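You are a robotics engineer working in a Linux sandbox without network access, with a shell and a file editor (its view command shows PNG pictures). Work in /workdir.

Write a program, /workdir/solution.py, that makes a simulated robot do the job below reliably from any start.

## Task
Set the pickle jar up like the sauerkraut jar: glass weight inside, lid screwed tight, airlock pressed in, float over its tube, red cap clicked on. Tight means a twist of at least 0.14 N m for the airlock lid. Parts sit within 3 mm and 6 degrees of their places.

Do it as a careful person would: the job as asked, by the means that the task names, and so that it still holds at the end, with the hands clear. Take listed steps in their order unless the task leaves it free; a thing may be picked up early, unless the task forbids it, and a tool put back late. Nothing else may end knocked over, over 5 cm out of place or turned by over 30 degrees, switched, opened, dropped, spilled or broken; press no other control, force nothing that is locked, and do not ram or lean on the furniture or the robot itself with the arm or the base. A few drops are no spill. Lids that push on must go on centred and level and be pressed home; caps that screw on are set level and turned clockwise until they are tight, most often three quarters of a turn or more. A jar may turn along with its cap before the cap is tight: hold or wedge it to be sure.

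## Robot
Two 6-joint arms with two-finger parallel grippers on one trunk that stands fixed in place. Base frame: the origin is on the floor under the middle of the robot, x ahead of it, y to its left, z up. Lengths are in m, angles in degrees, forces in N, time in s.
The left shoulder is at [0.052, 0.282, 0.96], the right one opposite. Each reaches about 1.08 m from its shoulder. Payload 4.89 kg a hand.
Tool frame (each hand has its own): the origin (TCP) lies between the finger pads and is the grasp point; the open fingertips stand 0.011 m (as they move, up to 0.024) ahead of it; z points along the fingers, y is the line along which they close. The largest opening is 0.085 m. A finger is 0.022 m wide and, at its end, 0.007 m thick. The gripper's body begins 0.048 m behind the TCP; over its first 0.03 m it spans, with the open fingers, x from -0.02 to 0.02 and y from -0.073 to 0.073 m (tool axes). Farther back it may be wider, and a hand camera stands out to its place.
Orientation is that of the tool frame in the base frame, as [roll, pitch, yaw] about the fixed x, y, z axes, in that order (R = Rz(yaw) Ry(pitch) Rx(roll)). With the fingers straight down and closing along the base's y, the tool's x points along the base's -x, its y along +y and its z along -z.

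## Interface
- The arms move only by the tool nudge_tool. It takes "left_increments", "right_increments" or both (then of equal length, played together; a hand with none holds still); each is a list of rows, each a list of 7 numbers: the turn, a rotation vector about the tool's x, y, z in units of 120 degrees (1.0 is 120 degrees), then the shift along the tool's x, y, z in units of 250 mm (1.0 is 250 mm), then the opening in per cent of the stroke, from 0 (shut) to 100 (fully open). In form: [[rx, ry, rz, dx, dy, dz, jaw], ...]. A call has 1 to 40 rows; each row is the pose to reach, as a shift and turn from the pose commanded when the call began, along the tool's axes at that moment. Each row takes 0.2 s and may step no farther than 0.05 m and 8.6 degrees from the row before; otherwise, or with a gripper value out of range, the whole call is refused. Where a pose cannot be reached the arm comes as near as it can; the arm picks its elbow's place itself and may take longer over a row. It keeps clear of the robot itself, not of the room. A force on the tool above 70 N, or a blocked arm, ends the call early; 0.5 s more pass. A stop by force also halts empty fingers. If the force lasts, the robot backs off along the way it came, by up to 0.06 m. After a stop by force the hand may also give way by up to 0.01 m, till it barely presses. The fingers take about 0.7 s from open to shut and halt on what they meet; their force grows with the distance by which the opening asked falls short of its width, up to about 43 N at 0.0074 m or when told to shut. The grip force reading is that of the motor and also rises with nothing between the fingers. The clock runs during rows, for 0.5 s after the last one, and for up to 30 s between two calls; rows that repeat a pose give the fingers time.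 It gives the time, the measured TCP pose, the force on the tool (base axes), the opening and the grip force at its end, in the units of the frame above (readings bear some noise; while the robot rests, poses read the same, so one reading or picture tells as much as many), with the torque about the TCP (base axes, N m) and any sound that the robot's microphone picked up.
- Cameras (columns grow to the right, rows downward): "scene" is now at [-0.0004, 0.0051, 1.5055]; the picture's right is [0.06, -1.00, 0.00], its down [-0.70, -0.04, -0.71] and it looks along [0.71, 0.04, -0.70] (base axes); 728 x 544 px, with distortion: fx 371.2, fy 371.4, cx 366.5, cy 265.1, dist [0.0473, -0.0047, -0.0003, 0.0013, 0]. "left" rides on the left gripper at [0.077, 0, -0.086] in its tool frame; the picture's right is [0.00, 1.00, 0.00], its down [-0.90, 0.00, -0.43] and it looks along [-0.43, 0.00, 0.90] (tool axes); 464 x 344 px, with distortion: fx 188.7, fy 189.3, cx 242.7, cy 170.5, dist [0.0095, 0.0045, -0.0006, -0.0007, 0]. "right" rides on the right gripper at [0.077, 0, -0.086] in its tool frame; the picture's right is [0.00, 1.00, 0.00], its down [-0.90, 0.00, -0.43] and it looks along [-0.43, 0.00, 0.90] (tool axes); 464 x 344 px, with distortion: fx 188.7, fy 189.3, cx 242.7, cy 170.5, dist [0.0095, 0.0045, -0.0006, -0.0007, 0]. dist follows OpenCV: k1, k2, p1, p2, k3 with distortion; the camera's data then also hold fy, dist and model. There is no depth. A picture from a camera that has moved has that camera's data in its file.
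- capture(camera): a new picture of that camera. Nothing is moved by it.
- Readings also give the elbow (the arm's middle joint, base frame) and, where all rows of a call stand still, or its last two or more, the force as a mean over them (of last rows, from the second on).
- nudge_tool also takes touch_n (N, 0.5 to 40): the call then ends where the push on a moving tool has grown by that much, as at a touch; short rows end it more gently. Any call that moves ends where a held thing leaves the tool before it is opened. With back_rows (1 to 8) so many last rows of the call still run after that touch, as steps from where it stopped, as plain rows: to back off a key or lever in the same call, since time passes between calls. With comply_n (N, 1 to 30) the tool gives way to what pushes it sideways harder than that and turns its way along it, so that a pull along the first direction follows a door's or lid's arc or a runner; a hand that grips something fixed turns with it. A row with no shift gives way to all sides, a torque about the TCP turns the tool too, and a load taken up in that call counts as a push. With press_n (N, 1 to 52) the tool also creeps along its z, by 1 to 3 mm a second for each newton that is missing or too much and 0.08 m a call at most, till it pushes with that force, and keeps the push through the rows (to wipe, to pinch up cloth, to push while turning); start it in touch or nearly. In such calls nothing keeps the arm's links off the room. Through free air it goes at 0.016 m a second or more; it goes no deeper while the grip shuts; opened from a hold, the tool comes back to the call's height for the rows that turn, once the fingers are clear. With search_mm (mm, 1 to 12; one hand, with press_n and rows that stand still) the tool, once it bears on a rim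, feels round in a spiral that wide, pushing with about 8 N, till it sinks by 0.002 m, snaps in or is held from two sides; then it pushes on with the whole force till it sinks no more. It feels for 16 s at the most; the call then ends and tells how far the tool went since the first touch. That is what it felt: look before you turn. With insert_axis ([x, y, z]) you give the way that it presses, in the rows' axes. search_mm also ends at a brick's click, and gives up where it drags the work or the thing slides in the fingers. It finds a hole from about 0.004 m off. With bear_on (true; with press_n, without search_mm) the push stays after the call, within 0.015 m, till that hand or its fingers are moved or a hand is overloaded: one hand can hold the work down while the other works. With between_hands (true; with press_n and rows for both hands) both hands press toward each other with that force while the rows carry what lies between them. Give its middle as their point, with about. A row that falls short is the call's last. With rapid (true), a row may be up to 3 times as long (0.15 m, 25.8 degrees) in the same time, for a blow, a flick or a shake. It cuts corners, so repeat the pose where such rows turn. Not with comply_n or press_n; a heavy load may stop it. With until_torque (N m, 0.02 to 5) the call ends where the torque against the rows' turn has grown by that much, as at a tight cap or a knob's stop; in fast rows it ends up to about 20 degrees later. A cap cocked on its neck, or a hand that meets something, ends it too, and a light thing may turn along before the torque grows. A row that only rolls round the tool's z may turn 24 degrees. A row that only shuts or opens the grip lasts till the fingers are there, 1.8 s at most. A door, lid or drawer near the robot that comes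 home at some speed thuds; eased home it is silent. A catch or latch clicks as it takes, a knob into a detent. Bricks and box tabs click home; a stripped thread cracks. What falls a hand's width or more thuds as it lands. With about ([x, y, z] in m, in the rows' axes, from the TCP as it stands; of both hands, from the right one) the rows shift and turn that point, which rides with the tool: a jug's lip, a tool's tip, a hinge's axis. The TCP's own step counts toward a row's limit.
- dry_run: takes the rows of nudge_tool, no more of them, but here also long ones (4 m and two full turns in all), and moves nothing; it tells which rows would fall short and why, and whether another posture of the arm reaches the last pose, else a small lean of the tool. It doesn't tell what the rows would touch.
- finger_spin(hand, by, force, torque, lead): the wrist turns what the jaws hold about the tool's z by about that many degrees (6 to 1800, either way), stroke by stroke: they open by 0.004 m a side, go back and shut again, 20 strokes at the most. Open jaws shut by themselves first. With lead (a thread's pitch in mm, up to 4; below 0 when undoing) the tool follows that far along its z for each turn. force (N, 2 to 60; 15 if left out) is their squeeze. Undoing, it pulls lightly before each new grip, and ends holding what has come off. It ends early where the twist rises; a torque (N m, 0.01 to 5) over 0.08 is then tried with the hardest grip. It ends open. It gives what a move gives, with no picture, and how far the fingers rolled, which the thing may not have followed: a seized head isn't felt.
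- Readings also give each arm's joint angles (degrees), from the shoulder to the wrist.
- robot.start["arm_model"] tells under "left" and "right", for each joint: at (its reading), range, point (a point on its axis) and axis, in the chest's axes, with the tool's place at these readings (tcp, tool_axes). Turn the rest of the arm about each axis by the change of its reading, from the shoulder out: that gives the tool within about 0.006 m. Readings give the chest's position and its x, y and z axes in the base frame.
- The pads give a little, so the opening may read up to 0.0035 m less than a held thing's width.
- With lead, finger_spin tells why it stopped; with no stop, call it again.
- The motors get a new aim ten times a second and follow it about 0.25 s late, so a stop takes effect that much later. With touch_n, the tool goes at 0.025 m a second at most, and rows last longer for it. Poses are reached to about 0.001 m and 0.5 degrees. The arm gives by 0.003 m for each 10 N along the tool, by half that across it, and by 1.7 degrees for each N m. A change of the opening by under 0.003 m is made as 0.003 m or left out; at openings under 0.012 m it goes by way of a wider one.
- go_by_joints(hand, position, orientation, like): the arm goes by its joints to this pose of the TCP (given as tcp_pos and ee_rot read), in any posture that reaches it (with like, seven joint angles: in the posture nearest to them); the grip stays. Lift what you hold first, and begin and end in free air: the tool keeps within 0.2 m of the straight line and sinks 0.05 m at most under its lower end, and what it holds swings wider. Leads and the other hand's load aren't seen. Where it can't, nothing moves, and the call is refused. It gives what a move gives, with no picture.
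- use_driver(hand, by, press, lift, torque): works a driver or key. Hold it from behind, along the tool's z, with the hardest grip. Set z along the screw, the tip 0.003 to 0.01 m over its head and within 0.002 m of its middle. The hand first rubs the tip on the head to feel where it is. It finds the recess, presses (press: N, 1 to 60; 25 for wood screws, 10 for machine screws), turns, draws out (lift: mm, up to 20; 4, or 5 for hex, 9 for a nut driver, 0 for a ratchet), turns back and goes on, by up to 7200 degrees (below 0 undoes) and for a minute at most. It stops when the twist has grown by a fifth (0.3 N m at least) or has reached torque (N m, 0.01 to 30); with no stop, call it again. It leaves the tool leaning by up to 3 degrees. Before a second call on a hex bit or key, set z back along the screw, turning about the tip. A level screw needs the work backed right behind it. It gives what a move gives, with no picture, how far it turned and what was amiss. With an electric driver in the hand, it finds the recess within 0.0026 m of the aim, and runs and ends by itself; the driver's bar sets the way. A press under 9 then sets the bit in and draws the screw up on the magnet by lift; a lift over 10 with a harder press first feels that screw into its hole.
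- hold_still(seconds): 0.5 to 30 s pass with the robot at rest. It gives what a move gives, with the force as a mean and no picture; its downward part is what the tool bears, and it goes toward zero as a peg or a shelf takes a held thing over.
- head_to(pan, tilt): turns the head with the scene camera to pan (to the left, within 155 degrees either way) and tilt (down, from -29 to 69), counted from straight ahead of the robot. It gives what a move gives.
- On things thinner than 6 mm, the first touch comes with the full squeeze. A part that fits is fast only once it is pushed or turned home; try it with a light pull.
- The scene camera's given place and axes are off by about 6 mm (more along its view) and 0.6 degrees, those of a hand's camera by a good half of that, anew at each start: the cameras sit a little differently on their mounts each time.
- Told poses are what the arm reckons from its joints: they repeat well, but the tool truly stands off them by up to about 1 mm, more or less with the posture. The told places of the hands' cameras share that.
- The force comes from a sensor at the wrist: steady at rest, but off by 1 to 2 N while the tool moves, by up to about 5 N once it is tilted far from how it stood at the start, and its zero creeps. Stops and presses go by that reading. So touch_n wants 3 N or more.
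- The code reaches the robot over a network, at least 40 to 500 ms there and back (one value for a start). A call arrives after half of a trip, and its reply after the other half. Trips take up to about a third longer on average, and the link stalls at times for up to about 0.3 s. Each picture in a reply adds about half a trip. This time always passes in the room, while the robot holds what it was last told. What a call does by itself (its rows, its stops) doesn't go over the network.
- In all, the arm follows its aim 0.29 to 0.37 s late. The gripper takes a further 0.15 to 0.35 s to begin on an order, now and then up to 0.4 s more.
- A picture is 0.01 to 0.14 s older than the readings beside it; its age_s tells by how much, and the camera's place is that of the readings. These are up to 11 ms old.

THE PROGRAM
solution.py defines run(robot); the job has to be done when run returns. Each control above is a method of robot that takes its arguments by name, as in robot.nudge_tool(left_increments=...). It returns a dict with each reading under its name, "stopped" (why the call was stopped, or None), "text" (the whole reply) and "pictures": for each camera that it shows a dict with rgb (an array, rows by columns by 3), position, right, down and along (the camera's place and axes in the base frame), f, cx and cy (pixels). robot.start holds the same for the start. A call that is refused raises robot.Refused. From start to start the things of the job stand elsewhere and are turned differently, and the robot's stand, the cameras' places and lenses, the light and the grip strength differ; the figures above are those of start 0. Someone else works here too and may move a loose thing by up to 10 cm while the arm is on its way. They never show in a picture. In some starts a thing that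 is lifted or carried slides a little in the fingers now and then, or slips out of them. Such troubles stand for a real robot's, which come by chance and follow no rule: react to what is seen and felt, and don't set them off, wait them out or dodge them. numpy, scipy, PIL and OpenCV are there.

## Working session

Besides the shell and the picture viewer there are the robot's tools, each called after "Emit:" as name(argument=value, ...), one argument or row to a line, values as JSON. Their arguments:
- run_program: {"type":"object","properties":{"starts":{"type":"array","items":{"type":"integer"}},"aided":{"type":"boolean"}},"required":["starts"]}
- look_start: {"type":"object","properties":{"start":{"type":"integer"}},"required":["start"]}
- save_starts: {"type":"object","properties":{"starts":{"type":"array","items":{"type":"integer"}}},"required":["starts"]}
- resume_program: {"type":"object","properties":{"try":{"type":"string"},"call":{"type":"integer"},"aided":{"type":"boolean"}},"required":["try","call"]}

Start 0 reads:
t: 0.0
left_tcp_pos: [0.6435, 0.2522, 1.0387]
left_ee_rot: [-179.9, 0.0, -180.0]
left_wrist_force: [0.2, -0.1, -0.2]
left_wrist_torque: [0.02, 0.02, -0.01]
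left_finger_gap: 0.085
left_grasp_force: 0.1
left_joint angles: [3.2, 15.0, 0.0, 88.2, 103.2, 89.9, 3.2]
left_elbow: [0.1702, 0.4069, 1.37]
right_tcp_pos: [0.5075, -0.2378, 1.0828]
right_ee_rot: [-180.0, 0.0, -180.0]
right_wrist_force: [0.0, 0.0, 0.2]
right_wrist_torque: [0.0, 0.0, 0.0]
right_finger_gap: 0.085
right_grasp_force: 0.1
right_joint angles: [6.1, -3.1, 0.0, 101.9, 98.7, 90.0, 6.1]
right_elbow: [0.0359, -0.4159, 1.3842]
chest position: [-0.0002, -0.0, 0.96]
chest axes: [[1.0, -0.0002, 0.0], [0.0002, 1.0, 0.0], [0.0, 0.0, 1.0]]
head pan, tilt: [3.4, 44.6]
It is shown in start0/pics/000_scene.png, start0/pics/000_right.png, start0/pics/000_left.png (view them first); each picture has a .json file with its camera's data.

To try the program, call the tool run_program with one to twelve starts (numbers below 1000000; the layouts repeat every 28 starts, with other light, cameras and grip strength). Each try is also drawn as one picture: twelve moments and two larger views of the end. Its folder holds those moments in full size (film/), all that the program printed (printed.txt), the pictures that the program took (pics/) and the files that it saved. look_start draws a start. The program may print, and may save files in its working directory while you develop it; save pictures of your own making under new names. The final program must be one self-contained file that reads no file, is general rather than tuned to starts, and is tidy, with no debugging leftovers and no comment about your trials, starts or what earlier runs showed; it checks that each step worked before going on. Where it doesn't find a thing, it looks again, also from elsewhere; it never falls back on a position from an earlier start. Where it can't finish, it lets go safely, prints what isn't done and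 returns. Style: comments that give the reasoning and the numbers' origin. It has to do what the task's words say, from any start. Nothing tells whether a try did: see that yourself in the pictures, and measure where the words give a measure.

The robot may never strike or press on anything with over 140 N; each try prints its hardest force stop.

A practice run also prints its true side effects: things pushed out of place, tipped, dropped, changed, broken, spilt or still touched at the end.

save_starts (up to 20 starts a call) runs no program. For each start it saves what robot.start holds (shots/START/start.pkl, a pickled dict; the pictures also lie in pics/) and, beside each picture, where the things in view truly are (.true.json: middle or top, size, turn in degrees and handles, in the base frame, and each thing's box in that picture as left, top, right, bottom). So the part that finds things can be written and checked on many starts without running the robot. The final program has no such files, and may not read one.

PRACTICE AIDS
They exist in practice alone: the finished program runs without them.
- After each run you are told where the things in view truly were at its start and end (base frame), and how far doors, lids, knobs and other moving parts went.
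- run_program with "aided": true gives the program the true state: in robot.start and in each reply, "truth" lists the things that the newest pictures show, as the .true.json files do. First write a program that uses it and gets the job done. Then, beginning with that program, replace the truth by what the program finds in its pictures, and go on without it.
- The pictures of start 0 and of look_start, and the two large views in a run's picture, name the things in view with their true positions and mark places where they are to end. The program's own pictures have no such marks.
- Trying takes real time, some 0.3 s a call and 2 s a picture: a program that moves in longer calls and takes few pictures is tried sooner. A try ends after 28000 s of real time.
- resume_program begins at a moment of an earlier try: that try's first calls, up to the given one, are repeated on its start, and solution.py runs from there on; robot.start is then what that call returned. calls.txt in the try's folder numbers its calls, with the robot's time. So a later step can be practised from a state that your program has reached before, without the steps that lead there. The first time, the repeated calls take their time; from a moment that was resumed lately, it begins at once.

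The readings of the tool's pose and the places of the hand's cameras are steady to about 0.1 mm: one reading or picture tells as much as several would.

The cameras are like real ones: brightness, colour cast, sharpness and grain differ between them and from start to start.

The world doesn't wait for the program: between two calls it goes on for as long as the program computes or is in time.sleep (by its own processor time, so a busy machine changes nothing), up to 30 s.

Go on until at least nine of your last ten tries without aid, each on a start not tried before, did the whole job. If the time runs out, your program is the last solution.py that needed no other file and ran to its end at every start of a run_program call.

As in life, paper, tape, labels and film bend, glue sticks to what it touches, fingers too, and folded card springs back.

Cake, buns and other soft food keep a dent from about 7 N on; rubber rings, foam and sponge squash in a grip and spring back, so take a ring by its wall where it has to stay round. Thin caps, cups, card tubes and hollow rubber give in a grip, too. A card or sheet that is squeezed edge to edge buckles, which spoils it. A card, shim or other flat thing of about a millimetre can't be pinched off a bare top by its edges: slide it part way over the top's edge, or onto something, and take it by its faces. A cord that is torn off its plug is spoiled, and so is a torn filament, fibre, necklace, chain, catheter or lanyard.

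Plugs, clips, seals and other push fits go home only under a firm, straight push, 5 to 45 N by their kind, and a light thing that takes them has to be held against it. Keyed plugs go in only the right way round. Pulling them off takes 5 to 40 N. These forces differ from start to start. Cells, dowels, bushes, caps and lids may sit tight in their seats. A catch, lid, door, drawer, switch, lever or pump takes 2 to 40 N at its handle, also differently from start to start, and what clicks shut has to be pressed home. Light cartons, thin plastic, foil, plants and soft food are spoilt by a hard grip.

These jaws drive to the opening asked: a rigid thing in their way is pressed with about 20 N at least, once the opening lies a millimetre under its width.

```bash
cd /workdir; ls -laR . | head -50; cat start0/pics/*.json; nproc; free -g; python3 -V
```

```text
.:
total 16
drwxr-xr-x  4 agent agent 4096 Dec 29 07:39 .
drwxr-xr-x 22 root  root  4096 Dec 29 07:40 ..
drwxr-xr-x  2 agent agent 4096 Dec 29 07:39 pics
drwxr-xr-x  3 agent agent 4096 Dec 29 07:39 start0

./pics:
total 8
drwxr-xr-x 2 agent agent 4096 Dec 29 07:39 .
drwxr-xr-x 4 agent agent 4096 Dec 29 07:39 ..

./start0:
total 12
drwxr-xr-x 3 agent agent 4096 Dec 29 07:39 .
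drwxr-xr-x 4 agent agent 4096 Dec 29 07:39 ..
drwxr-xr-x 2 agent agent 4096 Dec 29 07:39 pics

./start0/pics:
total 1052
drwxr-xr-x 2 agent agent   4096 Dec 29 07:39 .
drwxr-xr-x 3 agent agent   4096 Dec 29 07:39 ..
-rw-r--r-- 1 agent agent    274 Jan  1  1970 000_left.json
-rw-r--r-- 1 agent agent 207511 Jan  1  1970 000_left.png
-rw-r--r-- 1 agent agent    274 Jan  1  1970 000_right.json
-rw-r--r-- 1 agent agent 237911 Jan  1  1970 000_right.png
-rw-r--r-- 1 agent agent    277 Jan  1  1970 000_scene.json
-rw-r--r-- 1 agent agent 604402 Jan  1  1970 000_scene.png
{"position": [0.5664, 0.2522, 1.1258], "right": [0.0005, 1.0, -0.0034], "down": [0.9029, 0.0009, 0.4298], "along": [0.4298, -0.0033, -0.9029], "f": 188.7, "cx": 242.7, "cy": 170.5, "fy": 189.3, "dist": [0.0095, 0.0045, -0.0006, -0.0007, 0], "model": "radial", "age_s": 0.03}{"position": [0.4311, -0.2386, 1.1686], "right": [0.0009, 1.0, -0.001], "down": [0.903, -0.0005, 0.4296], "along": [0.4296, -0.0013, -0.903], "f": 188.7, "cx": 242.7, "cy": 170.5, "fy": 189.3, "dist": [0.0095, 0.0045, -0.0006, -0.0007, 0], "model": "radial", "age_s": 0.053}{"position": [-0.0004, 0.0051, 1.5055], "right": [0.0592, -0.9982, 0.0], "down": [-0.7013, -0.0416, -0.7116], "along": [0.7104, 0.0421, -0.7025], "f": 371.2, "cx": 366.5, "cy": 265.1, "fy": 371.4, "dist": [0.0473, -0.0047, -0.0003, 0.0013, 0], "model": "radial", "age_s": 0.03}2
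               total        used        free      shared  buff/cache   available
Mem:               3           0           3           0           0           3
Swap:              0           0           0
Python 3.13.15
```

View /workdir/start0/pics/000_scene.png

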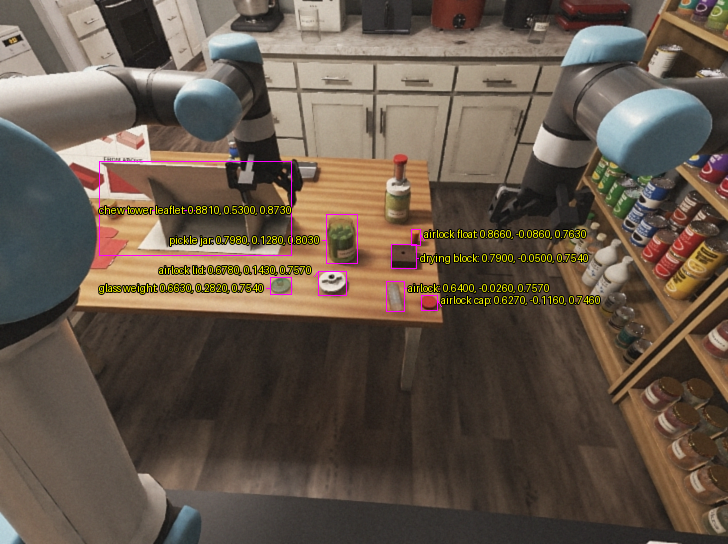

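View /workdir/start0/pics/000_right.png

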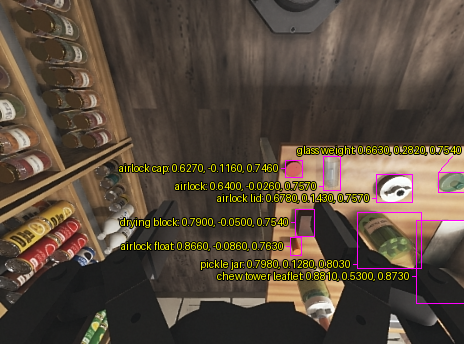

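View /workdir/start0/pics/000_left.png

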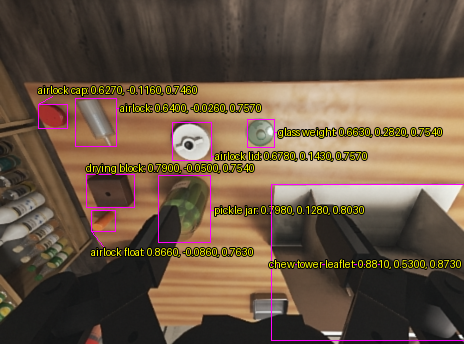

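Emit:
save_starts(
  starts=[0,1,2,3,4,5,6,7,8,9,10,11,12,13,14,15,16,17,18,19],
)

```text
shots/0: start.pkl, pics/000_scene.true.json, pics/000_right.true.json, pics/000_left.true.json
shots/1: start.pkl, pics/000_scene.true.json, pics/000_right.true.json, pics/000_left.true.json
shots/2: start.pkl, pics/000_scene.true.json, pics/000_right.true.json, pics/000_left.true.json
shots/3: start.pkl, pics/000_scene.true.json, pics/000_right.true.json, pics/000_left.true.json
shots/4: start.pkl, pics/000_scene.true.json, pics/000_right.true.json, pics/000_left.true.json
shots/5: start.pkl, pics/000_scene.true.json, pics/000_right.true.json, pics/000_left.true.json
shots/6: start.pkl, pics/000_scene.true.json, pics/000_right.true.json, pics/000_left.true.json
shots/7: start.pkl, pics/000_scene.true.json, pics/000_right.true.json, pics/000_left.true.json
shots/8: start.pkl, pics/000_scene.true.json, pics/000_right.true.json, pics/000_left.true.json
shots/9: start.pkl, pics/000_scene.true.json, pics/000_right.true.json, pics/000_left.true.json
shots/10: start.pkl, pics/000_scene.true.json, pics/000_right.true.json, pics/000_left.true.json
shots/11: start.pkl, pics/000_scene.true.json, pics/000_right.true.json, pics/000_left.true.json
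shots/12: start.pkl, pics/000_scene.true.json, pics/000_right.true.json, pics/000_left.true.json
shots/13: start.pkl, pics/000_scene.true.json, pics/000_right.true.json, pics/000_left.true.json
shots/14: start.pkl, pics/000_scene.true.json, pics/000_right.true.json, pics/000_left.true.json
shots/15: start.pkl, pics/000_scene.true.json, pics/000_right.true.json, pics/000_left.true.json
shots/16: start.pkl, pics/000_scene.true.json, pics/000_right.true.json, pics/000_left.true.json
shots/17: start.pkl, pics/000_scene.true.json, pics/000_right.true.json, pics/000_left.true.json
shots/18: start.pkl, pics/000_scene.true.json, pics/000_right.true.json, pics/000_left.true.json
shots/19: start.pkl, pics/000_scene.true.json, pics/000_right.true.json, pics/000_left.true.json
```

Emit:
save_starts(
  starts=[20,21,22,23,24,25,26,27],
)

```text
shots/20: start.pkl, pics/000_scene.true.json, pics/000_right.true.json, pics/000_left.true.json
shots/21: start.pkl, pics/000_scene.true.json, pics/000_right.true.json, pics/000_left.true.json
shots/22: start.pkl, pics/000_scene.true.json, pics/000_right.true.json, pics/000_left.true.json
shots/23: start.pkl, pics/000_scene.true.json, pics/000_right.true.json, pics/000_left.true.json
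shots/24: start.pkl, pics/000_scene.true.json, pics/000_right.true.json, pics/000_left.true.json
shots/25: start.pkl, pics/000_scene.true.json, pics/000_right.true.json, pics/000_left.true.json
shots/26: start.pkl, pics/000_scene.true.json, pics/000_right.true.json, pics/000_left.true.json
shots/27: start.pkl, pics/000_scene.true.json, pics/000_right.true.json, pics/000_left.true.json
```

```bash
cd /workdir; cat shots/0/pics/000_scene.true.json; echo; python3 -c "
import pickle
s=pickle.load(open('shots/0/start.pkl','rb'))
for k,v in s.items():
    if k=='pictures':
        for c,p in v.items(): print(c,{a:(b if a!='rgb' else b.shape) for a,b in p.items()})
    else: print(k,':',v)
"; pip list 2>/dev/null
```

```text
{"time_s": 0.0, "things": [{"name": "pickle jar", "centre": [0.798, 0.128, 0.803], "size": [0.082, 0.082, 0.126], "yaw": -58.0, "tilt": 0, "foot_top_z": [0.74, 0.866], "box": [326, 214, 357, 263]}, {"name": "glass weight", "centre": [0.663, 0.282, 0.754], "size": [0.054, 0.054, 0.028], "yaw": 21.0, "tilt": 0, "foot_top_z": [0.74, 0.768], "box": [270, 277, 291, 294]}, {"name": "airlock float", "centre": [0.866, -0.086, 0.763], "size": [0.023, 0.023, 0.047], "yaw": 7.0, "tilt": 0, "foot_top_z": [0.74, 0.787], "box": [411, 229, 420, 245]}, {"name": "airlock lid", "centre": [0.678, 0.143, 0.757], "size": [0.074, 0.074, 0.034], "yaw": 109.0, "tilt": 0, "foot_top_z": [0.74, 0.774], "box": [318, 271, 346, 295]}, {"name": "airlock", "centre": [0.64, -0.026, 0.757], "size": [0.035, 0.035, 0.086], "yaw": 10.0, "tilt": 90, "foot_top_z": [0.74, 0.775], "box": [386, 281, 404, 311]}, {"name": "airlock cap", "centre": [0.627, -0.116, 0.746], "size": [0.041, 0.041, 0.012], "yaw": -49.0, "tilt": 0, "foot_top_z": [0.74, 0.752], "box": [421, 295, 437, 310]}, {"name": "chew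 tower leaflet", "centre": [0.881, 0.53, 0.873], "size": [0.42, 0.193, 0.265], "yaw": 90.0, "tilt": 0, "foot_top_z": [0.74, 1.005], "box": [99, 161, 291, 255]}, {"name": "drying block", "centre": [0.79, -0.05, 0.754], "size": [0.07, 0.07, 0.028], "yaw": -90.0, "tilt": 0, "foot_top_z": [0.74, 0.768], "box": [391, 244, 416, 268]}]}
stopped : None
text : t: 0.0
left_tcp_pos: [0.6435, 0.2522, 1.0387]
left_ee_rot: [-179.9, 0.0, -180.0]
left_wrist_force: [0.2, -0.1, -0.2]
left_wrist_torque: [0.02, 0.02, -0.01]
left_finger_gap: 0.085
left_grasp_force: 0.1
left_joint angles: [3.2, 15.0, 0.0, 88.2, 103.2, 89.9, 3.2]
left_elbow: [0.1702, 0.4069, 1.37]
right_tcp_pos: [0.5075, -0.2378, 1.0828]
right_ee_rot: [-180.0, 0.0, -180.0]
right_wrist_force: [0.0, 0.0, 0.2]
right_wrist_torque: [0.0, 0.0, 0.0]
right_finger_gap: 0.085
right_grasp_force: 0.1
right_joint angles: [6.1, -3.1, 0.0, 101.9, 98.7, 90.0, 6.1]
right_elbow: [0.0359, -0.4159, 1.3842]
chest position: [-0.0002, -0.0, 0.96]
chest axes: [[1.0, -0.0002, 0.0], [0.0002, 1.0, 0.0], [0.0, 0.0, 1.0]]
head pan, tilt: [3.4, 44.6]
t : 0.0
left_tcp_pos : [0.6435, 0.2522, 1.0387]
left_ee_rot : [-179.9, 0.0, -180.0]
left_wrist_force : [0.2, -0.1, -0.2]
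left_wrist_torque : [0.02, 0.02, -0.01]
left_finger_gap : 0.085
left_grasp_force : 0.1
left_joint angles : [3.2, 15.0, 0.0, 88.2, 103.2, 89.9, 3.2]
left_elbow : [0.1702, 0.4069, 1.37]
right_tcp_pos : [0.5075, -0.2378, 1.0828]
right_ee_rot : [-180.0, 0.0, -180.0]
right_wrist_force : [0.0, 0.0, 0.2]
right_wrist_torque : [0.0, 0.0, 0.0]
right_finger_gap : 0.085
right_grasp_force : 0.1
right_joint angles : [6.1, -3.1, 0.0, 101.9, 98.7, 90.0, 6.1]
right_elbow : [0.0359, -0.4159, 1.3842]
chest position : [-0.0002, -0.0, 0.96]
chest axes : [[1.0, -0.0002, 0.0], [0.0002, 1.0, 0.0], [0.0, 0.0, 1.0]]
head pan, tilt : [3.4, 44.6]
scene {'position': array([-4.0000e-04,  5.1000e-03,  1.5055e+00]), 'right': array([ 0.0592, -0.9982,  0.    ]), 'down': array([-0.7013, -0.0416, -0.7116]), 'along': array([ 0.7104,  0.0421, -0.7025]), 'f': 371.2, 'cx': 366.5, 'cy': 265.1, 'fy': 371.4, 'dist': array([ 0.0473, -0.0047, -0.0003,  0.0013,  0.    ]), 'model': 'radial', 'age_s': 0.03, 'rgb': (544, 728, 3)}
right {'position': array([ 0.4311, -0.2386,  1.1686]), 'right': array([ 9.e-04,  1.e+00, -1.e-03]), 'down': array([ 9.030e-01, -5.000e-04,  4.296e-01]), 'along': array([ 0.4296, -0.0013, -0.903 ]), 'f': 188.7, 'cx': 242.7, 'cy': 170.5, 'fy': 189.3, 'dist': array([ 0.0095,  0.0045, -0.0006, -0.0007,  0.    ]), 'model': 'radial', 'age_s': 0.053, 'rgb': (344, 464, 3)}
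left {'position': array([0.5664, 0.2522, 1.1258]), 'right': array([ 5.0e-04,  1.0e+00, -3.4e-03]), 'down': array([9.029e-01, 9.000e-04, 4.298e-01]), 'along': array([ 0.4298, -0.0033, -0.9029]), 'f': 188.7, 'cx': 242.7, 'cy': 170.5, 'fy': 189.3, 'dist': array([ 0.0095,  0.0045, -0.0006, -0.0007,  0.    ]), 'model': 'radial', 'age_s': 0.03, 'rgb': (344, 464, 3)}
arm_model : {'left': {'at': [3.24, 15.04, 0.01, 88.21, 103.24, 89.9, 3.22], 'range': [[-170.0, 170.0], [-95.0, 112.0], [0.0, 0.0], [2.0, 164.0], [-66.0, 273.0], [-170.0, 170.0], [-175.0, 175.0]], 'point': [[0.06, 0.42, 0.0], [0.0522, 0.2822, 0.0], [0.0522, 0.2822, 0.0], [0.1697, 0.4068, 0.4104], [0.5507, 0.3852, 0.3206], [0.5435, 0.2584, 0.3206], [0.6433, 0.2526, 0.2206]], 'axis': [[0.0, 0.0, -1.0], [0.0566, 0.9984, 0.0], [0.0, 0.0, 0.0], [0.0566, 0.9984, 0.0], [-0.0566, -0.9984, 0.0], [0.9984, -0.0566, 0.0], [0.0001, 0.0017, 1.0]], 'slides': [False, False, False, False, False, False, False], 'tcp': [0.6433, 0.2523, 0.0786], 'tool_axes': [[-1.0, 0.0003, 0.0001], [0.0003, 1.0, -0.0017], [-0.0001, -0.0017, -1.0]]}, 'right': {'at': [6.07, -3.13, 0.0, 101.86, 98.71, 89.97, 6.1], 'range': [[-170.0, 170.0], [-95.0, 112.0], [0.0, 0.0], [2.0, 164.0], [-66.0, 273.0], [-170.0, 170.0], [-175.0, 175.0]], 'point': [[0.06, -0.42, 0.0], [0.0454, -0.2828, 0.0], [0.0454, -0.2828, 0.0], [0.0362, -0.4155, 0.4244], [0.4215, -0.3745, 0.3649], [0.408, -0.2483, 0.3649], [0.5074, -0.2376, 0.2649]], 'axis': [[0.0, 0.0, 1.0], [-0.1057, 0.9944, 0.0], [0.0, 0.0, 0.0], [-0.1057, 0.9944, 0.0], [0.1057, -0.9944, 0.0], [-0.9944, -0.1057, 0.0003], [-0.0003, 0.0005, -1.0]], 'slides': [False, False, False, False, False, False, False], 'tcp': [0.5074, -0.2376, 0.1228], 'tool_axes': [[-1.0, 0.0005, 0.0003], [0.0005, 1.0, 0.0005], [-0.0003, 0.0005, -1.0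]]}}
```

```bash
cd /workdir; cat > summ.py <<'E'
import json,pickle,glob
import numpy as np
for i in range(28):
    s=pickle.load(open(f'shots/{i}/start.pkl','rb'))
    th={}
    for c in ('scene','left','right'):
        for t in json.load(open(f'shots/{i}/pics/000_{c}.true.json'))['things']: th[t['name']]=t
    print(i,s['left_tcp_pos'],s['left_ee_rot'],s['right_tcp_pos'],s['right_ee_rot'],s['head pan, tilt'], s['chest position'])
    for n in sorted(th):
        t=th[n]; print('   ',n.ljust(20),t['centre'],t['size'],t['yaw'],t['tilt'],t['foot_top_z'])
E
python3 summ.py
```

```text
0 [0.6435, 0.2522, 1.0387] [-179.9, 0.0, -180.0] [0.5075, -0.2378, 1.0828] [-180.0, 0.0, -180.0] [3.4, 44.6] [-0.0002, -0.0, 0.96]
    airlock              [0.64, -0.026, 0.757] [0.035, 0.035, 0.086] 10.0 90 [0.74, 0.775]
    airlock cap          [0.627, -0.116, 0.746] [0.041, 0.041, 0.012] -49.0 0 [0.74, 0.752]
    airlock float        [0.866, -0.086, 0.763] [0.023, 0.023, 0.047] 7.0 0 [0.74, 0.787]
    airlock lid          [0.678, 0.143, 0.757] [0.074, 0.074, 0.034] 109.0 0 [0.74, 0.774]
    chew tower leaflet   [0.881, 0.53, 0.873] [0.42, 0.193, 0.265] 90.0 0 [0.74, 1.005]
    drying block         [0.79, -0.05, 0.754] [0.07, 0.07, 0.028] -90.0 0 [0.74, 0.768]
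    glass weight         [0.663, 0.282, 0.754] [0.054, 0.054, 0.028] 21.0 0 [0.74, 0.768]
    pickle jar           [0.798, 0.128, 0.803] [0.082, 0.082, 0.126] -58.0 0 [0.74, 0.866]
1 [0.6264, 0.15, 1.0721] [-180.0, 0.0, -180.0] [0.6191, -0.4423, 1.0837] [-180.0, -0.1, -180.0] [-7.8, 43.1] [-0.0002, -0.0002, 0.96]
    airlock              [0.689, -0.205, 0.757] [0.035, 0.035, 0.086] -31.0 90 [0.74, 0.775]
    airlock cap          [0.737, -0.103, 0.746] [0.041, 0.041, 0.012] -32.0 0 [0.74, 0.752]
    airlock float        [0.672, -0.115, 0.763] [0.023, 0.023, 0.047] 108.0 0 [0.74, 0.787]
    airlock lid          [0.776, 0.088, 0.757] [0.074, 0.074, 0.034] 7.0 0 [0.74, 0.774]
    glass weight         [0.996, 0.107, 0.754] [0.054, 0.054, 0.028] 117.0 0 [0.74, 0.768]
    pickle jar           [0.858, -0.04, 0.803] [0.082, 0.082, 0.126] 81.0 0 [0.74, 0.866]
2 [0.5362, 0.2542, 1.1134] [-180.0, 0.0, 180.0] [0.5807, -0.1996, 1.0839] [-180.0, 0.0, -180.0] [8.9, 41.7] [-0.0, 0.0, 0.96]
    airlock              [0.773, -0.02, 0.757] [0.035, 0.035, 0.086] 79.0 90 [0.74, 0.775]
    airlock cap          [0.726, 0.079, 0.746] [0.041, 0.041, 0.012] -23.0 0 [0.74, 0.752]
    airlock float        [0.901, 0.202, 0.763] [0.023, 0.023, 0.047] 113.0 0 [0.74, 0.787]
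    airlock lid          [0.791, 0.231, 0.757] [0.074, 0.074, 0.034] -127.0 0 [0.74, 0.774]
    glass weight         [1.001, 0.18, 0.754] [0.054, 0.054, 0.028] -166.0 0 [0.74, 0.768]
    pickle jar           [0.887, 0.11, 0.803] [0.082, 0.082, 0.126] 103.0 0 [0.74, 0.866]
3 [0.6237, 0.35, 1.0478] [180.0, 0.0, -180.0] [0.5888, -0.1123, 1.0754] [-180.0, 0.0, 179.9] [15.4, 44.0] [-0.0001, 0.0001, 0.9601]
    airlock              [0.842, 0.225, 0.757] [0.035, 0.035, 0.086] -79.0 90 [0.74, 0.775]
    airlock cap          [0.759, 0.004, 0.746] [0.041, 0.041, 0.012] 143.0 0 [0.74, 0.752]
    airlock float        [0.939, 0.068, 0.763] [0.023, 0.023, 0.047] -54.0 0 [0.74, 0.787]
    airlock lid          [0.723, 0.27, 0.757] [0.074, 0.074, 0.034] -17.0 0 [0.74, 0.774]
    drying block         [0.84, 0.0, 0.754] [0.07, 0.07, 0.028] -90.0 0 [0.74, 0.768]
    glass weight         [0.893, 0.16, 0.754] [0.054, 0.054, 0.028] 124.0 0 [0.74, 0.768]
    pickle jar           [0.815, 0.112, 0.803] [0.082, 0.082, 0.126] 119.0 0 [0.74, 0.866]
4 [0.6156, 0.3021, 1.067] [180.0, 0.0, -180.0] [0.6151, -0.297, 1.0413] [180.0, 0.0, 180.0] [-8.3, 41.4] [-0.0, 0.0, 0.9599]
    airlock              [0.867, -0.22, 0.757] [0.035, 0.035, 0.086] -3.0 90 [0.74, 0.775]
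    airlock cap          [0.973, -0.058, 0.746] [0.041, 0.041, 0.012] -9.0 0 [0.74, 0.752]
    airlock float        [0.814, -0.062, 0.763] [0.023, 0.023, 0.047] 106.0 0 [0.74, 0.787]
    airlock lid          [0.792, -0.143, 0.757] [0.074, 0.074, 0.034] -6.0 0 [0.74, 0.774]
    drying block         [0.89, -0.15, 0.754] [0.07, 0.07, 0.028] -90.0 0 [0.74, 0.768]
    glass weight         [0.996, 0.096, 0.754] [0.054, 0.054, 0.028] -162.0 0 [0.74, 0.768]
    pickle jar           [0.767, 0.078, 0.803] [0.082, 0.082, 0.126] -38.0 0 [0.74, 0.866]
5 [0.6087, 0.2154, 1.1085] [180.0, 0.0, -180.0] [0.6255, -0.2402, 1.0802] [179.9, 0.1, -179.9] [5.4, 43.2] [0.0001, -0.0001, 0.96]
    airlock              [0.982, -0.057, 0.757] [0.035, 0.035, 0.086] 61.0 90 [0.74, 0.775]
    airlock cap          [0.733, -0.094, 0.746] [0.041, 0.041, 0.012] 49.0 0 [0.74, 0.752]
    airlock float        [0.739, 0.099, 0.763] [0.023, 0.023, 0.047] 2.0 0 [0.74, 0.787]
    airlock lid          [0.753, 0.313, 0.757] [0.074, 0.074, 0.034] 73.0 0 [0.74, 0.774]
    glass weight         [0.879, 0.182, 0.754] [0.054, 0.054, 0.028] 98.0 0 [0.74, 0.768]
    pickle jar           [0.78, 0.018, 0.803] [0.082, 0.082, 0.126] 100.0 0 [0.74, 0.866]
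6 [0.6419, 0.3639, 1.1239] [-180.0, 0.0, -180.0] [0.5307, -0.1807, 1.0403] [179.9, 0.1, -180.0] [6.1, 36.4] [-0.0002, -0.0001, 0.96]
    airlock              [0.724, 0.085, 0.757] [0.035, 0.035, 0.086] 98.0 90 [0.74, 0.775]
    airlock cap          [0.969, 0.087, 0.746] [0.041, 0.041, 0.012] -162.0 0 [0.74, 0.752]
    airlock float        [0.762, -0.024, 0.763] [0.023, 0.023, 0.047] 167.0 0 [0.74, 0.787]
    airlock lid          [0.778, 0.267, 0.757] [0.074, 0.074, 0.034] 107.0 0 [0.74, 0.774]
    glass weight         [0.776, 0.437, 0.754] [0.054, 0.054, 0.028] -133.0 0 [0.74, 0.768]
    pickle jar           [0.946, 0.24, 0.803] [0.082, 0.082, 0.126] -171.0 0 [0.74, 0.866]
7 [0.6592, 0.3557, 1.0734] [180.0, 0.1, 180.0] [0.5202, -0.2076, 1.0926] [179.9, 0.0, 180.0] [0.4, 38.6] [-0.0001, 0.0001, 0.9598]
    airlock              [0.554, -0.071, 0.757] [0.035, 0.035, 0.086] 40.0 90 [0.74, 0.775]
    airlock cap          [0.753, 0.082, 0.746] [0.041, 0.041, 0.012] -166.0 0 [0.74, 0.752]
    airlock float        [0.653, 0.083, 0.763] [0.023, 0.023, 0.047] 61.0 0 [0.74, 0.787]
    airlock lid          [0.812, 0.25, 0.757] [0.074, 0.074, 0.034] 106.0 0 [0.74, 0.774]
    chew tower leaflet   [0.831, 0.53, 0.873] [0.42, 0.193, 0.265] 90.0 0 [0.74, 1.005]
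    drying block         [0.74, -0.05, 0.754] [0.07, 0.07, 0.028] -90.0 0 [0.74, 0.768]
    glass weight         [0.588, 0.085, 0.754] [0.054, 0.054, 0.028] -164.0 0 [0.74, 0.768]
    pickle jar           [0.876, 0.075, 0.803] [0.082, 0.082, 0.126] 175.0 0 [0.74, 0.866]
8 [0.5457, 0.367, 1.1001] [-180.0, 0.0, -180.0] [0.5719, -0.1633, 1.089] [-180.0, -0.1, -180.0] [12.9, 46.2] [-0.0, 0.0001, 0.96]
    airlock              [0.611, 0.122, 0.757] [0.035, 0.035, 0.086] -166.0 90 [0.74, 0.775]
    airlock cap          [0.711, 0.09, 0.746] [0.041, 0.041, 0.012] 178.0 0 [0.74, 0.752]
    airlock float        [0.734, 0.196, 0.763] [0.023, 0.023, 0.047] -57.0 0 [0.74, 0.787]
    airlock lid          [0.758, 0.285, 0.757] [0.074, 0.074, 0.034] -152.0 0 [0.74, 0.774]
    glass weight         [0.897, 0.273, 0.754] [0.054, 0.054, 0.028] -180.0 0 [0.74, 0.768]
    pickle jar           [0.811, 0.17, 0.803] [0.082, 0.082, 0.126] -172.0 0 [0.74, 0.866]
9 [0.6166, 0.289, 1.0596] [180.0, 0.1, -179.9] [0.511, -0.2324, 1.0988] [-179.9, 0.0, -179.9] [5.5, 52.3] [0.0, -0.0, 0.96]
    airlock              [0.44, 0.074, 0.757] [0.035, 0.035, 0.086] -72.0 90 [0.74, 0.775]
    airlock cap          [0.475, 0.099, 0.746] [0.041, 0.041, 0.012] 107.0 0 [0.74, 0.752]
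    airlock float        [0.73, -0.094, 0.763] [0.023, 0.023, 0.047] 144.0 0 [0.74, 0.787]
    airlock lid          [0.657, 0.217, 0.757] [0.074, 0.074, 0.034] 69.0 0 [0.74, 0.774]
    drying block         [0.559, -0.064, 0.754] [0.07, 0.07, 0.028] -135.0 0 [0.74, 0.768]
    glass weight         [0.48, -0.024, 0.754] [0.054, 0.054, 0.028] 124.0 0 [0.74, 0.768]
    pickle jar           [0.638, 0.051, 0.803] [0.082, 0.082, 0.126] -126.0 0 [0.74, 0.866]
    sauerkraut jar       [0.714, -0.191, 0.849] [0.082, 0.082, 0.217] -135.0 0 [0.74, 0.957]
10 [0.5832, 0.3362, 1.1316] [180.0, 0.1, 180.0] [0.5307, -0.1822, 1.0684] [180.0, 0.0, -180.0] [-0.5, 46.4] [0.0, -0.0, 0.9602]
    airlock              [0.982, 0.189, 0.757] [0.035, 0.035, 0.086] 123.0 90 [0.74, 0.775]
    airlock cap          [0.749, 0.015, 0.746] [0.041, 0.041, 0.012] 105.0 0 [0.74, 0.752]
    airlock float        [0.76, -0.052, 0.763] [0.023, 0.023, 0.047] 112.0 0 [0.74, 0.787]
    airlock lid          [0.81, 0.286, 0.757] [0.074, 0.074, 0.034] -35.0 0 [0.74, 0.774]
    glass weight         [0.963, 0.288, 0.754] [0.054, 0.054, 0.028] 79.0 0 [0.74, 0.768]
    pickle jar           [0.859, 0.151, 0.803] [0.082, 0.082, 0.126] 34.0 0 [0.74, 0.866]
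11 [0.5412, 0.301, 1.0422] [180.0, 0.0, 179.9] [0.5354, -0.1675, 1.1196] [180.0, -0.1, 179.9] [6.0, 45.2] [-0.0001, -0.0, 0.96]
    airlock              [0.705, 0.091, 0.757] [0.035, 0.035, 0.086] 113.0 90 [0.74, 0.775]
    airlock cap          [0.856, 0.262, 0.746] [0.041, 0.041, 0.012] 30.0 0 [0.74, 0.752]
    airlock float        [0.791, 0.287, 0.763] [0.023, 0.023, 0.047] -102.0 0 [0.74, 0.787]
    airlock lid          [0.808, 0.16, 0.757] [0.074, 0.074, 0.034] -54.0 0 [0.74, 0.774]
    glass weight         [0.681, 0.237, 0.754] [0.054, 0.054, 0.028] 118.0 0 [0.74, 0.768]
    pickle jar           [0.675, -0.028, 0.803] [0.082, 0.082, 0.126] -20.0 0 [0.74, 0.866]
12 [0.5228, 0.3058, 1.0468] [-180.0, 0.0, 179.9] [0.6801, -0.2581, 1.0591] [180.0, 0.0, -180.0] [1.5, 43.3] [-0.0, -0.0001, 0.9599]
    airlock              [0.658, -0.03, 0.757] [0.035, 0.035, 0.086] -174.0 90 [0.74, 0.775]
    airlock cap          [0.943, -0.109, 0.746] [0.041, 0.041, 0.012] -139.0 0 [0.74, 0.752]
    airlock float        [0.699, 0.082, 0.763] [0.023, 0.023, 0.047] -85.0 0 [0.74, 0.787]
    airlock lid          [0.729, 0.208, 0.757] [0.074, 0.074, 0.034] -76.0 0 [0.74, 0.774]
    drying block         [0.84, -0.05, 0.754] [0.07, 0.07, 0.028] -90.0 0 [0.74, 0.768]
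    glass weight         [0.829, 0.216, 0.754] [0.054, 0.054, 0.028] -145.0 0 [0.74, 0.768]
    pickle jar           [0.857, 0.072, 0.803] [0.082, 0.082, 0.126] -29.0 0 [0.74, 0.866]
13 [0.6855, 0.4071, 1.0704] [-180.0, 0.0, 180.0] [0.5286, -0.1864, 1.0912] [-180.0, 0.0, 180.0] [23.8, 46.3] [-0.0, 0.0001, 0.9601]
    airlock              [0.872, -0.044, 0.757] [0.035, 0.035, 0.086] -16.0 90 [0.74, 0.775]
    airlock cap          [0.775, -0.008, 0.746] [0.041, 0.041, 0.012] -123.0 0 [0.74, 0.752]
    airlock float        [0.704, 0.032, 0.763] [0.023, 0.023, 0.047] 28.0 0 [0.74, 0.787]
    airlock lid          [0.622, -0.062, 0.757] [0.074, 0.074, 0.034] 142.0 0 [0.74, 0.774]
    chew tower leaflet   [0.881, 0.43, 0.873] [0.42, 0.193, 0.265] 90.0 0 [0.74, 1.005]
    glass weight         [0.652, 0.188, 0.754] [0.054, 0.054, 0.028] 78.0 0 [0.74, 0.768]
    pickle jar           [0.774, 0.133, 0.803] [0.082, 0.082, 0.126] 162.0 0 [0.74, 0.866]
14 [0.5302, 0.1818, 1.0301] [180.0, 0.0, -180.0] [0.6357, -0.2991, 1.0698] [180.0, 0.0, -180.0] [2.6, 43.2] [0.0001, -0.0001, 0.96]
    airlock              [0.837, -0.116, 0.757] [0.035, 0.035, 0.086] -164.0 90 [0.74, 0.775]
    airlock cap          [0.881, -0.038, 0.746] [0.041, 0.041, 0.012] 46.0 0 [0.74, 0.752]
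    airlock float        [0.747, 0.066, 0.763] [0.023, 0.023, 0.047] 156.0 0 [0.74, 0.787]
    airlock lid          [0.796, 0.232, 0.757] [0.074, 0.074, 0.034] 141.0 0 [0.74, 0.774]
    drying block         [0.8, -0.061, 0.754] [0.07, 0.07, 0.028] -92.0 0 [0.74, 0.768]
    glass weight         [0.643, 0.033, 0.754] [0.054, 0.054, 0.028] -48.0 0 [0.74, 0.768]
    pickle jar           [0.882, 0.063, 0.803] [0.082, 0.082, 0.126] -174.0 0 [0.74, 0.866]
15 [0.5257, 0.2818, 1.0757] [180.0, 0.0, 180.0] [0.5777, -0.1649, 1.0495] [179.9, 0.0, -180.0] [9.7, 38.6] [-0.0, 0.0, 0.9598]
    airlock              [0.752, -0.081, 0.757] [0.035, 0.035, 0.086] -8.0 90 [0.74, 0.775]
    airlock cap          [0.605, -0.137, 0.746] [0.041, 0.041, 0.012] 40.0 0 [0.74, 0.752]
    airlock float        [0.625, -0.034, 0.763] [0.023, 0.023, 0.047] 38.0 0 [0.74, 0.787]
    airlock lid          [0.578, 0.191, 0.757] [0.074, 0.074, 0.034] 23.0 0 [0.74, 0.774]
    drying block         [0.725, -0.134, 0.754] [0.07, 0.07, 0.028] -105.0 0 [0.74, 0.768]
    glass weight         [0.728, 0.029, 0.754] [0.054, 0.054, 0.028] 112.0 0 [0.74, 0.768]
    pickle jar           [0.7, 0.135, 0.803] [0.082, 0.082, 0.126] 175.0 0 [0.74, 0.866]
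    sauerkraut jar       [0.94, -0.08, 0.849] [0.082, 0.082, 0.217] -90.0 0 [0.74, 0.957]
16 [0.5489, 0.3534, 1.096] [180.0, 0.0, 180.0] [0.6271, -0.1723, 1.0419] [180.0, 0.0, 179.9] [6.8, 43.1] [0.0002, 0.0001, 0.96]
    airlock              [0.68, -0.072, 0.757] [0.035, 0.035, 0.086] -143.0 90 [0.74, 0.775]
    airlock cap          [0.775, 0.257, 0.746] [0.041, 0.041, 0.012] -111.0 0 [0.74, 0.752]
    airlock float        [0.79, 0.112, 0.763] [0.023, 0.023, 0.047] 170.0 0 [0.74, 0.787]
    airlock lid          [0.665, 0.128, 0.757] [0.074, 0.074, 0.034] -13.0 0 [0.74, 0.774]
    drying block         [0.79, 0.0, 0.754] [0.07, 0.07, 0.028] -90.0 0 [0.74, 0.768]
    glass weight         [0.911, 0.293, 0.754] [0.054, 0.054, 0.028] -20.0 0 [0.74, 0.768]
    pickle jar           [0.918, 0.162, 0.803] [0.082, 0.082, 0.126] -22.0 0 [0.74, 0.866]
17 [0.6183, 0.4644, 1.1109] [-180.0, 0.0, 180.0] [0.5508, -0.1063, 1.0562] [179.9, 0.0, 179.9] [28.3, 38.9] [-0.0001, 0.0, 0.96]
    airlock              [0.824, 0.012, 0.757] [0.035, 0.035, 0.086] 6.0 90 [0.74, 0.775]
    airlock cap          [0.694, 0.103, 0.746] [0.041, 0.041, 0.012] 103.0 0 [0.74, 0.752]
    airlock float        [0.916, 0.099, 0.763] [0.023, 0.023, 0.047] 151.0 0 [0.74, 0.787]
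    airlock lid          [0.653, -0.066, 0.757] [0.074, 0.074, 0.034] 19.0 0 [0.74, 0.774]
    chew tower leaflet   [0.881, 0.53, 0.873] [0.42, 0.193, 0.265] 90.0 0 [0.74, 1.005]
    drying block         [0.79, -0.05, 0.754] [0.07, 0.07, 0.028] -90.0 0 [0.74, 0.768]
    glass weight         [0.898, 0.18, 0.754] [0.054, 0.054, 0.028] 159.0 0 [0.74, 0.768]
    pickle jar           [0.676, 0.331, 0.803] [0.082, 0.082, 0.126] 57.0 0 [0.74, 0.866]
18 [0.4715, 0.4229, 1.087] [180.0, 0.0, 180.0] [0.4724, -0.0366, 1.1003] [-180.0, 0.1, -179.9] [15.1, 40.8] [-0.0, 0.0001, 0.9598]
    airlock              [0.81, 0.335, 0.757] [0.035, 0.035, 0.086] 158.0 90 [0.74, 0.775]
    airlock cap          [0.813, 0.105, 0.746] [0.041, 0.041, 0.012] -167.0 0 [0.74, 0.752]
    airlock float        [0.759, 0.098, 0.763] [0.023, 0.023, 0.047] 164.0 0 [0.74, 0.787]
    airlock lid          [0.759, 0.196, 0.757] [0.074, 0.074, 0.034] 60.0 0 [0.74, 0.774]
    glass weight         [0.953, 0.152, 0.754] [0.054, 0.054, 0.028] 92.0 0 [0.74, 0.768]
    pickle jar           [0.896, 0.295, 0.803] [0.082, 0.082, 0.126] 23.0 0 [0.74, 0.866]
19 [0.5665, 0.2639, 1.0892] [180.0, 0.0, 180.0] [0.5599, -0.2171, 1.1269] [-180.0, 0.0, -180.0] [12.9, 45.3] [0.0, -0.0001, 0.9601]
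    airlock              [0.794, -0.044, 0.757] [0.035, 0.035, 0.086] 9.0 90 [0.74, 0.775]
    airlock cap          [0.683, 0.243, 0.746] [0.041, 0.041, 0.012] -34.0 0 [0.74, 0.752]
    airlock float        [0.814, 0.136, 0.763] [0.023, 0.023, 0.047] 107.0 0 [0.74, 0.787]
    airlock lid          [0.667, 0.345, 0.757] [0.074, 0.074, 0.034] 165.0 0 [0.74, 0.774]
    glass weight         [0.777, 0.241, 0.754] [0.054, 0.054, 0.028] -161.0 0 [0.74, 0.768]
    pickle jar           [0.698, 0.123, 0.803] [0.082, 0.082, 0.126] -109.0 0 [0.74, 0.866]
20 [0.6206, 0.24, 1.0318] [-180.0, 0.0, -180.0] [0.5418, -0.2912, 1.0644] [-180.0, 0.0, 180.0] [-9.7, 49.6] [-0.0001, -0.0001, 0.9601]
    airlock              [0.798, -0.182, 0.757] [0.035, 0.035, 0.086] -79.0 90 [0.74, 0.775]
    airlock cap          [0.609, -0.157, 0.746] [0.041, 0.041, 0.012] 94.0 0 [0.74, 0.752]
    airlock float        [0.832, 0.085, 0.763] [0.023, 0.023, 0.047] 175.0 0 [0.74, 0.787]
    airlock lid          [0.678, 0.174, 0.757] [0.074, 0.074, 0.034] -21.0 0 [0.74, 0.774]
    chew tower leaflet   [0.881, 0.43, 0.873] [0.42, 0.193, 0.265] 90.0 0 [0.74, 1.005]
    drying block         [0.736, -0.187, 0.754] [0.07, 0.07, 0.028] -90.0 0 [0.74, 0.768]
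    glass weight         [0.904, 0.032, 0.754] [0.054, 0.054, 0.028] 50.0 0 [0.74, 0.768]
    pickle jar           [0.678, -0.062, 0.803] [0.082, 0.082, 0.126] -21.0 0 [0.74, 0.866]
21 [0.5797, 0.4329, 1.0368] [180.0, 0.0, 180.0] [0.5312, -0.1798, 1.1168] [179.9, 0.1, 179.9] [17.3, 41.7] [-0.0001, 0.0002, 0.9599]
    airlock              [0.872, 0.146, 0.757] [0.035, 0.035, 0.086] 21.0 90 [0.74, 0.775]
    airlock cap          [0.959, 0.069, 0.746] [0.041, 0.041, 0.012] 152.0 0 [0.74, 0.752]
    airlock float        [0.835, 0.069, 0.763] [0.023, 0.023, 0.047] -179.0 0 [0.74, 0.787]
    airlock lid          [0.769, 0.292, 0.757] [0.074, 0.074, 0.034] 0.0 0 [0.74, 0.774]
    glass weight         [1.023, 0.193, 0.754] [0.054, 0.054, 0.028] -6.0 0 [0.74, 0.768]
    pickle jar           [0.728, 0.165, 0.803] [0.082, 0.082, 0.126] 97.0 0 [0.74, 0.866]
22 [0.6473, 0.3897, 1.1254] [-179.9, 0.0, 180.0] [0.5449, -0.1333, 1.0583] [-179.9, 0.0, -179.9] [3.9, 43.4] [0.0001, 0.0003, 0.96]
    airlock              [0.707, -0.004, 0.757] [0.035, 0.035, 0.086] -153.0 90 [0.74, 0.775]
    airlock cap          [0.976, 0.012, 0.746] [0.041, 0.041, 0.012] 141.0 0 [0.74, 0.752]
    airlock float        [0.82, 0.276, 0.763] [0.023, 0.023, 0.047] 152.0 0 [0.74, 0.787]
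    airlock lid          [1.026, 0.149, 0.757] [0.074, 0.074, 0.034] -2.0 0 [0.74, 0.774]
    glass weight         [0.841, 0.198, 0.754] [0.054, 0.054, 0.028] -170.0 0 [0.74, 0.768]
    pickle jar           [0.796, 0.106, 0.803] [0.082, 0.082, 0.126] -93.0 0 [0.74, 0.866]
23 [0.5155, 0.2217, 1.0727] [-179.9, 0.1, -180.0] [0.5314, -0.1777, 1.1147] [179.9, 0.1, 179.9] [9.6, 42.0] [-0.0001, 0.0, 0.9598]
    airlock              [0.876, -0.041, 0.757] [0.035, 0.035, 0.086] -119.0 90 [0.74, 0.775]
    airlock cap          [0.788, -0.102, 0.746] [0.041, 0.041, 0.012] -22.0 0 [0.74, 0.752]
    airlock float        [0.71, -0.002, 0.763] [0.023, 0.023, 0.047] -125.0 0 [0.74, 0.787]
    airlock lid          [0.754, 0.215, 0.757] [0.074, 0.074, 0.034] 29.0 0 [0.74, 0.774]
    glass weight         [0.869, 0.26, 0.754] [0.054, 0.054, 0.028] 113.0 0 [0.74, 0.768]
    pickle jar           [0.887, 0.104, 0.803] [0.082, 0.082, 0.126] 120.0 0 [0.74, 0.866]
24 [0.6745, 0.3365, 1.0324] [180.0, 0.0, -180.0] [0.6778, -0.3079, 1.0727] [-180.0, 0.1, 179.9] [1.2, 44.9] [0.0002, -0.0001, 0.96]
    airlock              [0.884, -0.021, 0.757] [0.035, 0.035, 0.086] -2.0 90 [0.74, 0.775]
    airlock cap          [0.844, 0.202, 0.746] [0.041, 0.041, 0.012] 42.0 0 [0.74, 0.752]
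    airlock float        [0.833, 0.267, 0.763] [0.023, 0.023, 0.047] 69.0 0 [0.74, 0.787]
    airlock lid          [0.687, 0.104, 0.757] [0.074, 0.074, 0.034] -77.0 0 [0.74, 0.774]
    chew tower leaflet   [0.931, 0.53, 0.873] [0.42, 0.193, 0.265] 90.0 0 [0.74, 1.005]
    drying block         [0.892, -0.083, 0.754] [0.07, 0.07, 0.028] -79.0 0 [0.74, 0.768]
    glass weight         [0.841, 0.106, 0.754] [0.054, 0.054, 0.028] -111.0 0 [0.74, 0.768]
    pickle jar           [0.723, -0.058, 0.803] [0.082, 0.082, 0.126] -138.0 0 [0.74, 0.866]
25 [0.5513, 0.2538, 1.0882] [-179.9, 0.1, -180.0] [0.5819, -0.1494, 1.0314] [180.0, 0.0, -180.0] [7.8, 42.8] [-0.0001, 0.0001, 0.9598]
    airlock              [0.772, -0.023, 0.757] [0.035, 0.035, 0.086] -104.0 90 [0.74, 0.775]
    airlock cap          [0.81, -0.095, 0.746] [0.041, 0.041, 0.012] 93.0 0 [0.74, 0.752]
    airlock float        [0.749, -0.113, 0.763] [0.023, 0.023, 0.047] 49.0 0 [0.74, 0.787]
    airlock lid          [0.814, 0.1, 0.757] [0.074, 0.074, 0.034] -112.0 0 [0.74, 0.774]
    drying block         [0.89, -0.05, 0.754] [0.07, 0.07, 0.028] -90.0 0 [0.74, 0.768]
    glass weight         [0.917, 0.068, 0.754] [0.054, 0.054, 0.028] 90.0 0 [0.74, 0.768]
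    pickle jar           [0.788, 0.231, 0.803] [0.082, 0.082, 0.126] -29.0 0 [0.74, 0.866]
26 [0.5984, 0.3158, 1.0787] [-180.0, -0.1, 180.0] [0.5197, -0.2095, 1.0684] [180.0, 0.0, 179.9] [15.4, 46.6] [0.0, -0.0, 0.9599]
    airlock              [0.62, -0.037, 0.757] [0.035, 0.035, 0.086] -105.0 90 [0.74, 0.775]
    airlock cap          [0.794, 0.291, 0.746] [0.041, 0.041, 0.012] 57.0 0 [0.74, 0.752]
    airlock float        [0.891, 0.026, 0.763] [0.023, 0.023, 0.047] 62.0 0 [0.74, 0.787]
    airlock lid          [0.966, 0.231, 0.757] [0.074, 0.074, 0.034] 72.0 0 [0.74, 0.774]
    glass weight         [0.635, 0.281, 0.754] [0.054, 0.054, 0.028] 137.0 0 [0.74, 0.768]
    pickle jar           [0.74, 0.141, 0.803] [0.082, 0.082, 0.126] 133.0 0 [0.74, 0.866]
27 [0.5468, 0.2397, 1.1173] [180.0, 0.0, -180.0] [0.5936, -0.2869, 1.0999] [180.0, 0.0, -180.0] [-0.4, 42.7] [-0.0001, -0.0001, 0.9599]
    airlock              [0.73, -0.079, 0.757] [0.035, 0.035, 0.086] -105.0 90 [0.74, 0.775]
    airlock cap          [0.691, 0.066, 0.746] [0.041, 0.041, 0.012] 166.0 0 [0.74, 0.752]
    airlock float        [0.674, -0.05, 0.763] [0.023, 0.023, 0.047] 90.0 0 [0.74, 0.787]
    airlock lid          [0.759, 0.195, 0.757] [0.074, 0.074, 0.034] -133.0 0 [0.74, 0.774]
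    glass weight         [0.874, 0.235, 0.754] [0.054, 0.054, 0.028] 49.0 0 [0.74, 0.768]
    pickle jar           [0.897, 0.095, 0.803] [0.082, 0.082, 0.126] 99.0 0 [0.74, 0.866]
```

```bash
cd /workdir; mkdir -p v; python3 -c "
import cv2,numpy as np,pickle
for k in range(0,28,4):
    ims=[pickle.load(open(f'shots/{i}/start.pkl','rb'))['pictures']['scene']['rgb'][:,:,::-1].copy() for i in range(k,k+4)]
    for i,im in enumerate(ims): cv2.putText(im,str(k+i),(10,30),0,1,(0,255,255),2)
    cv2.imwrite(f'v/m{k}.png',np.vstack([np.hstack(ims[:2]),np.hstack(ims[2:])]))
"
```

```text
(no output)
```

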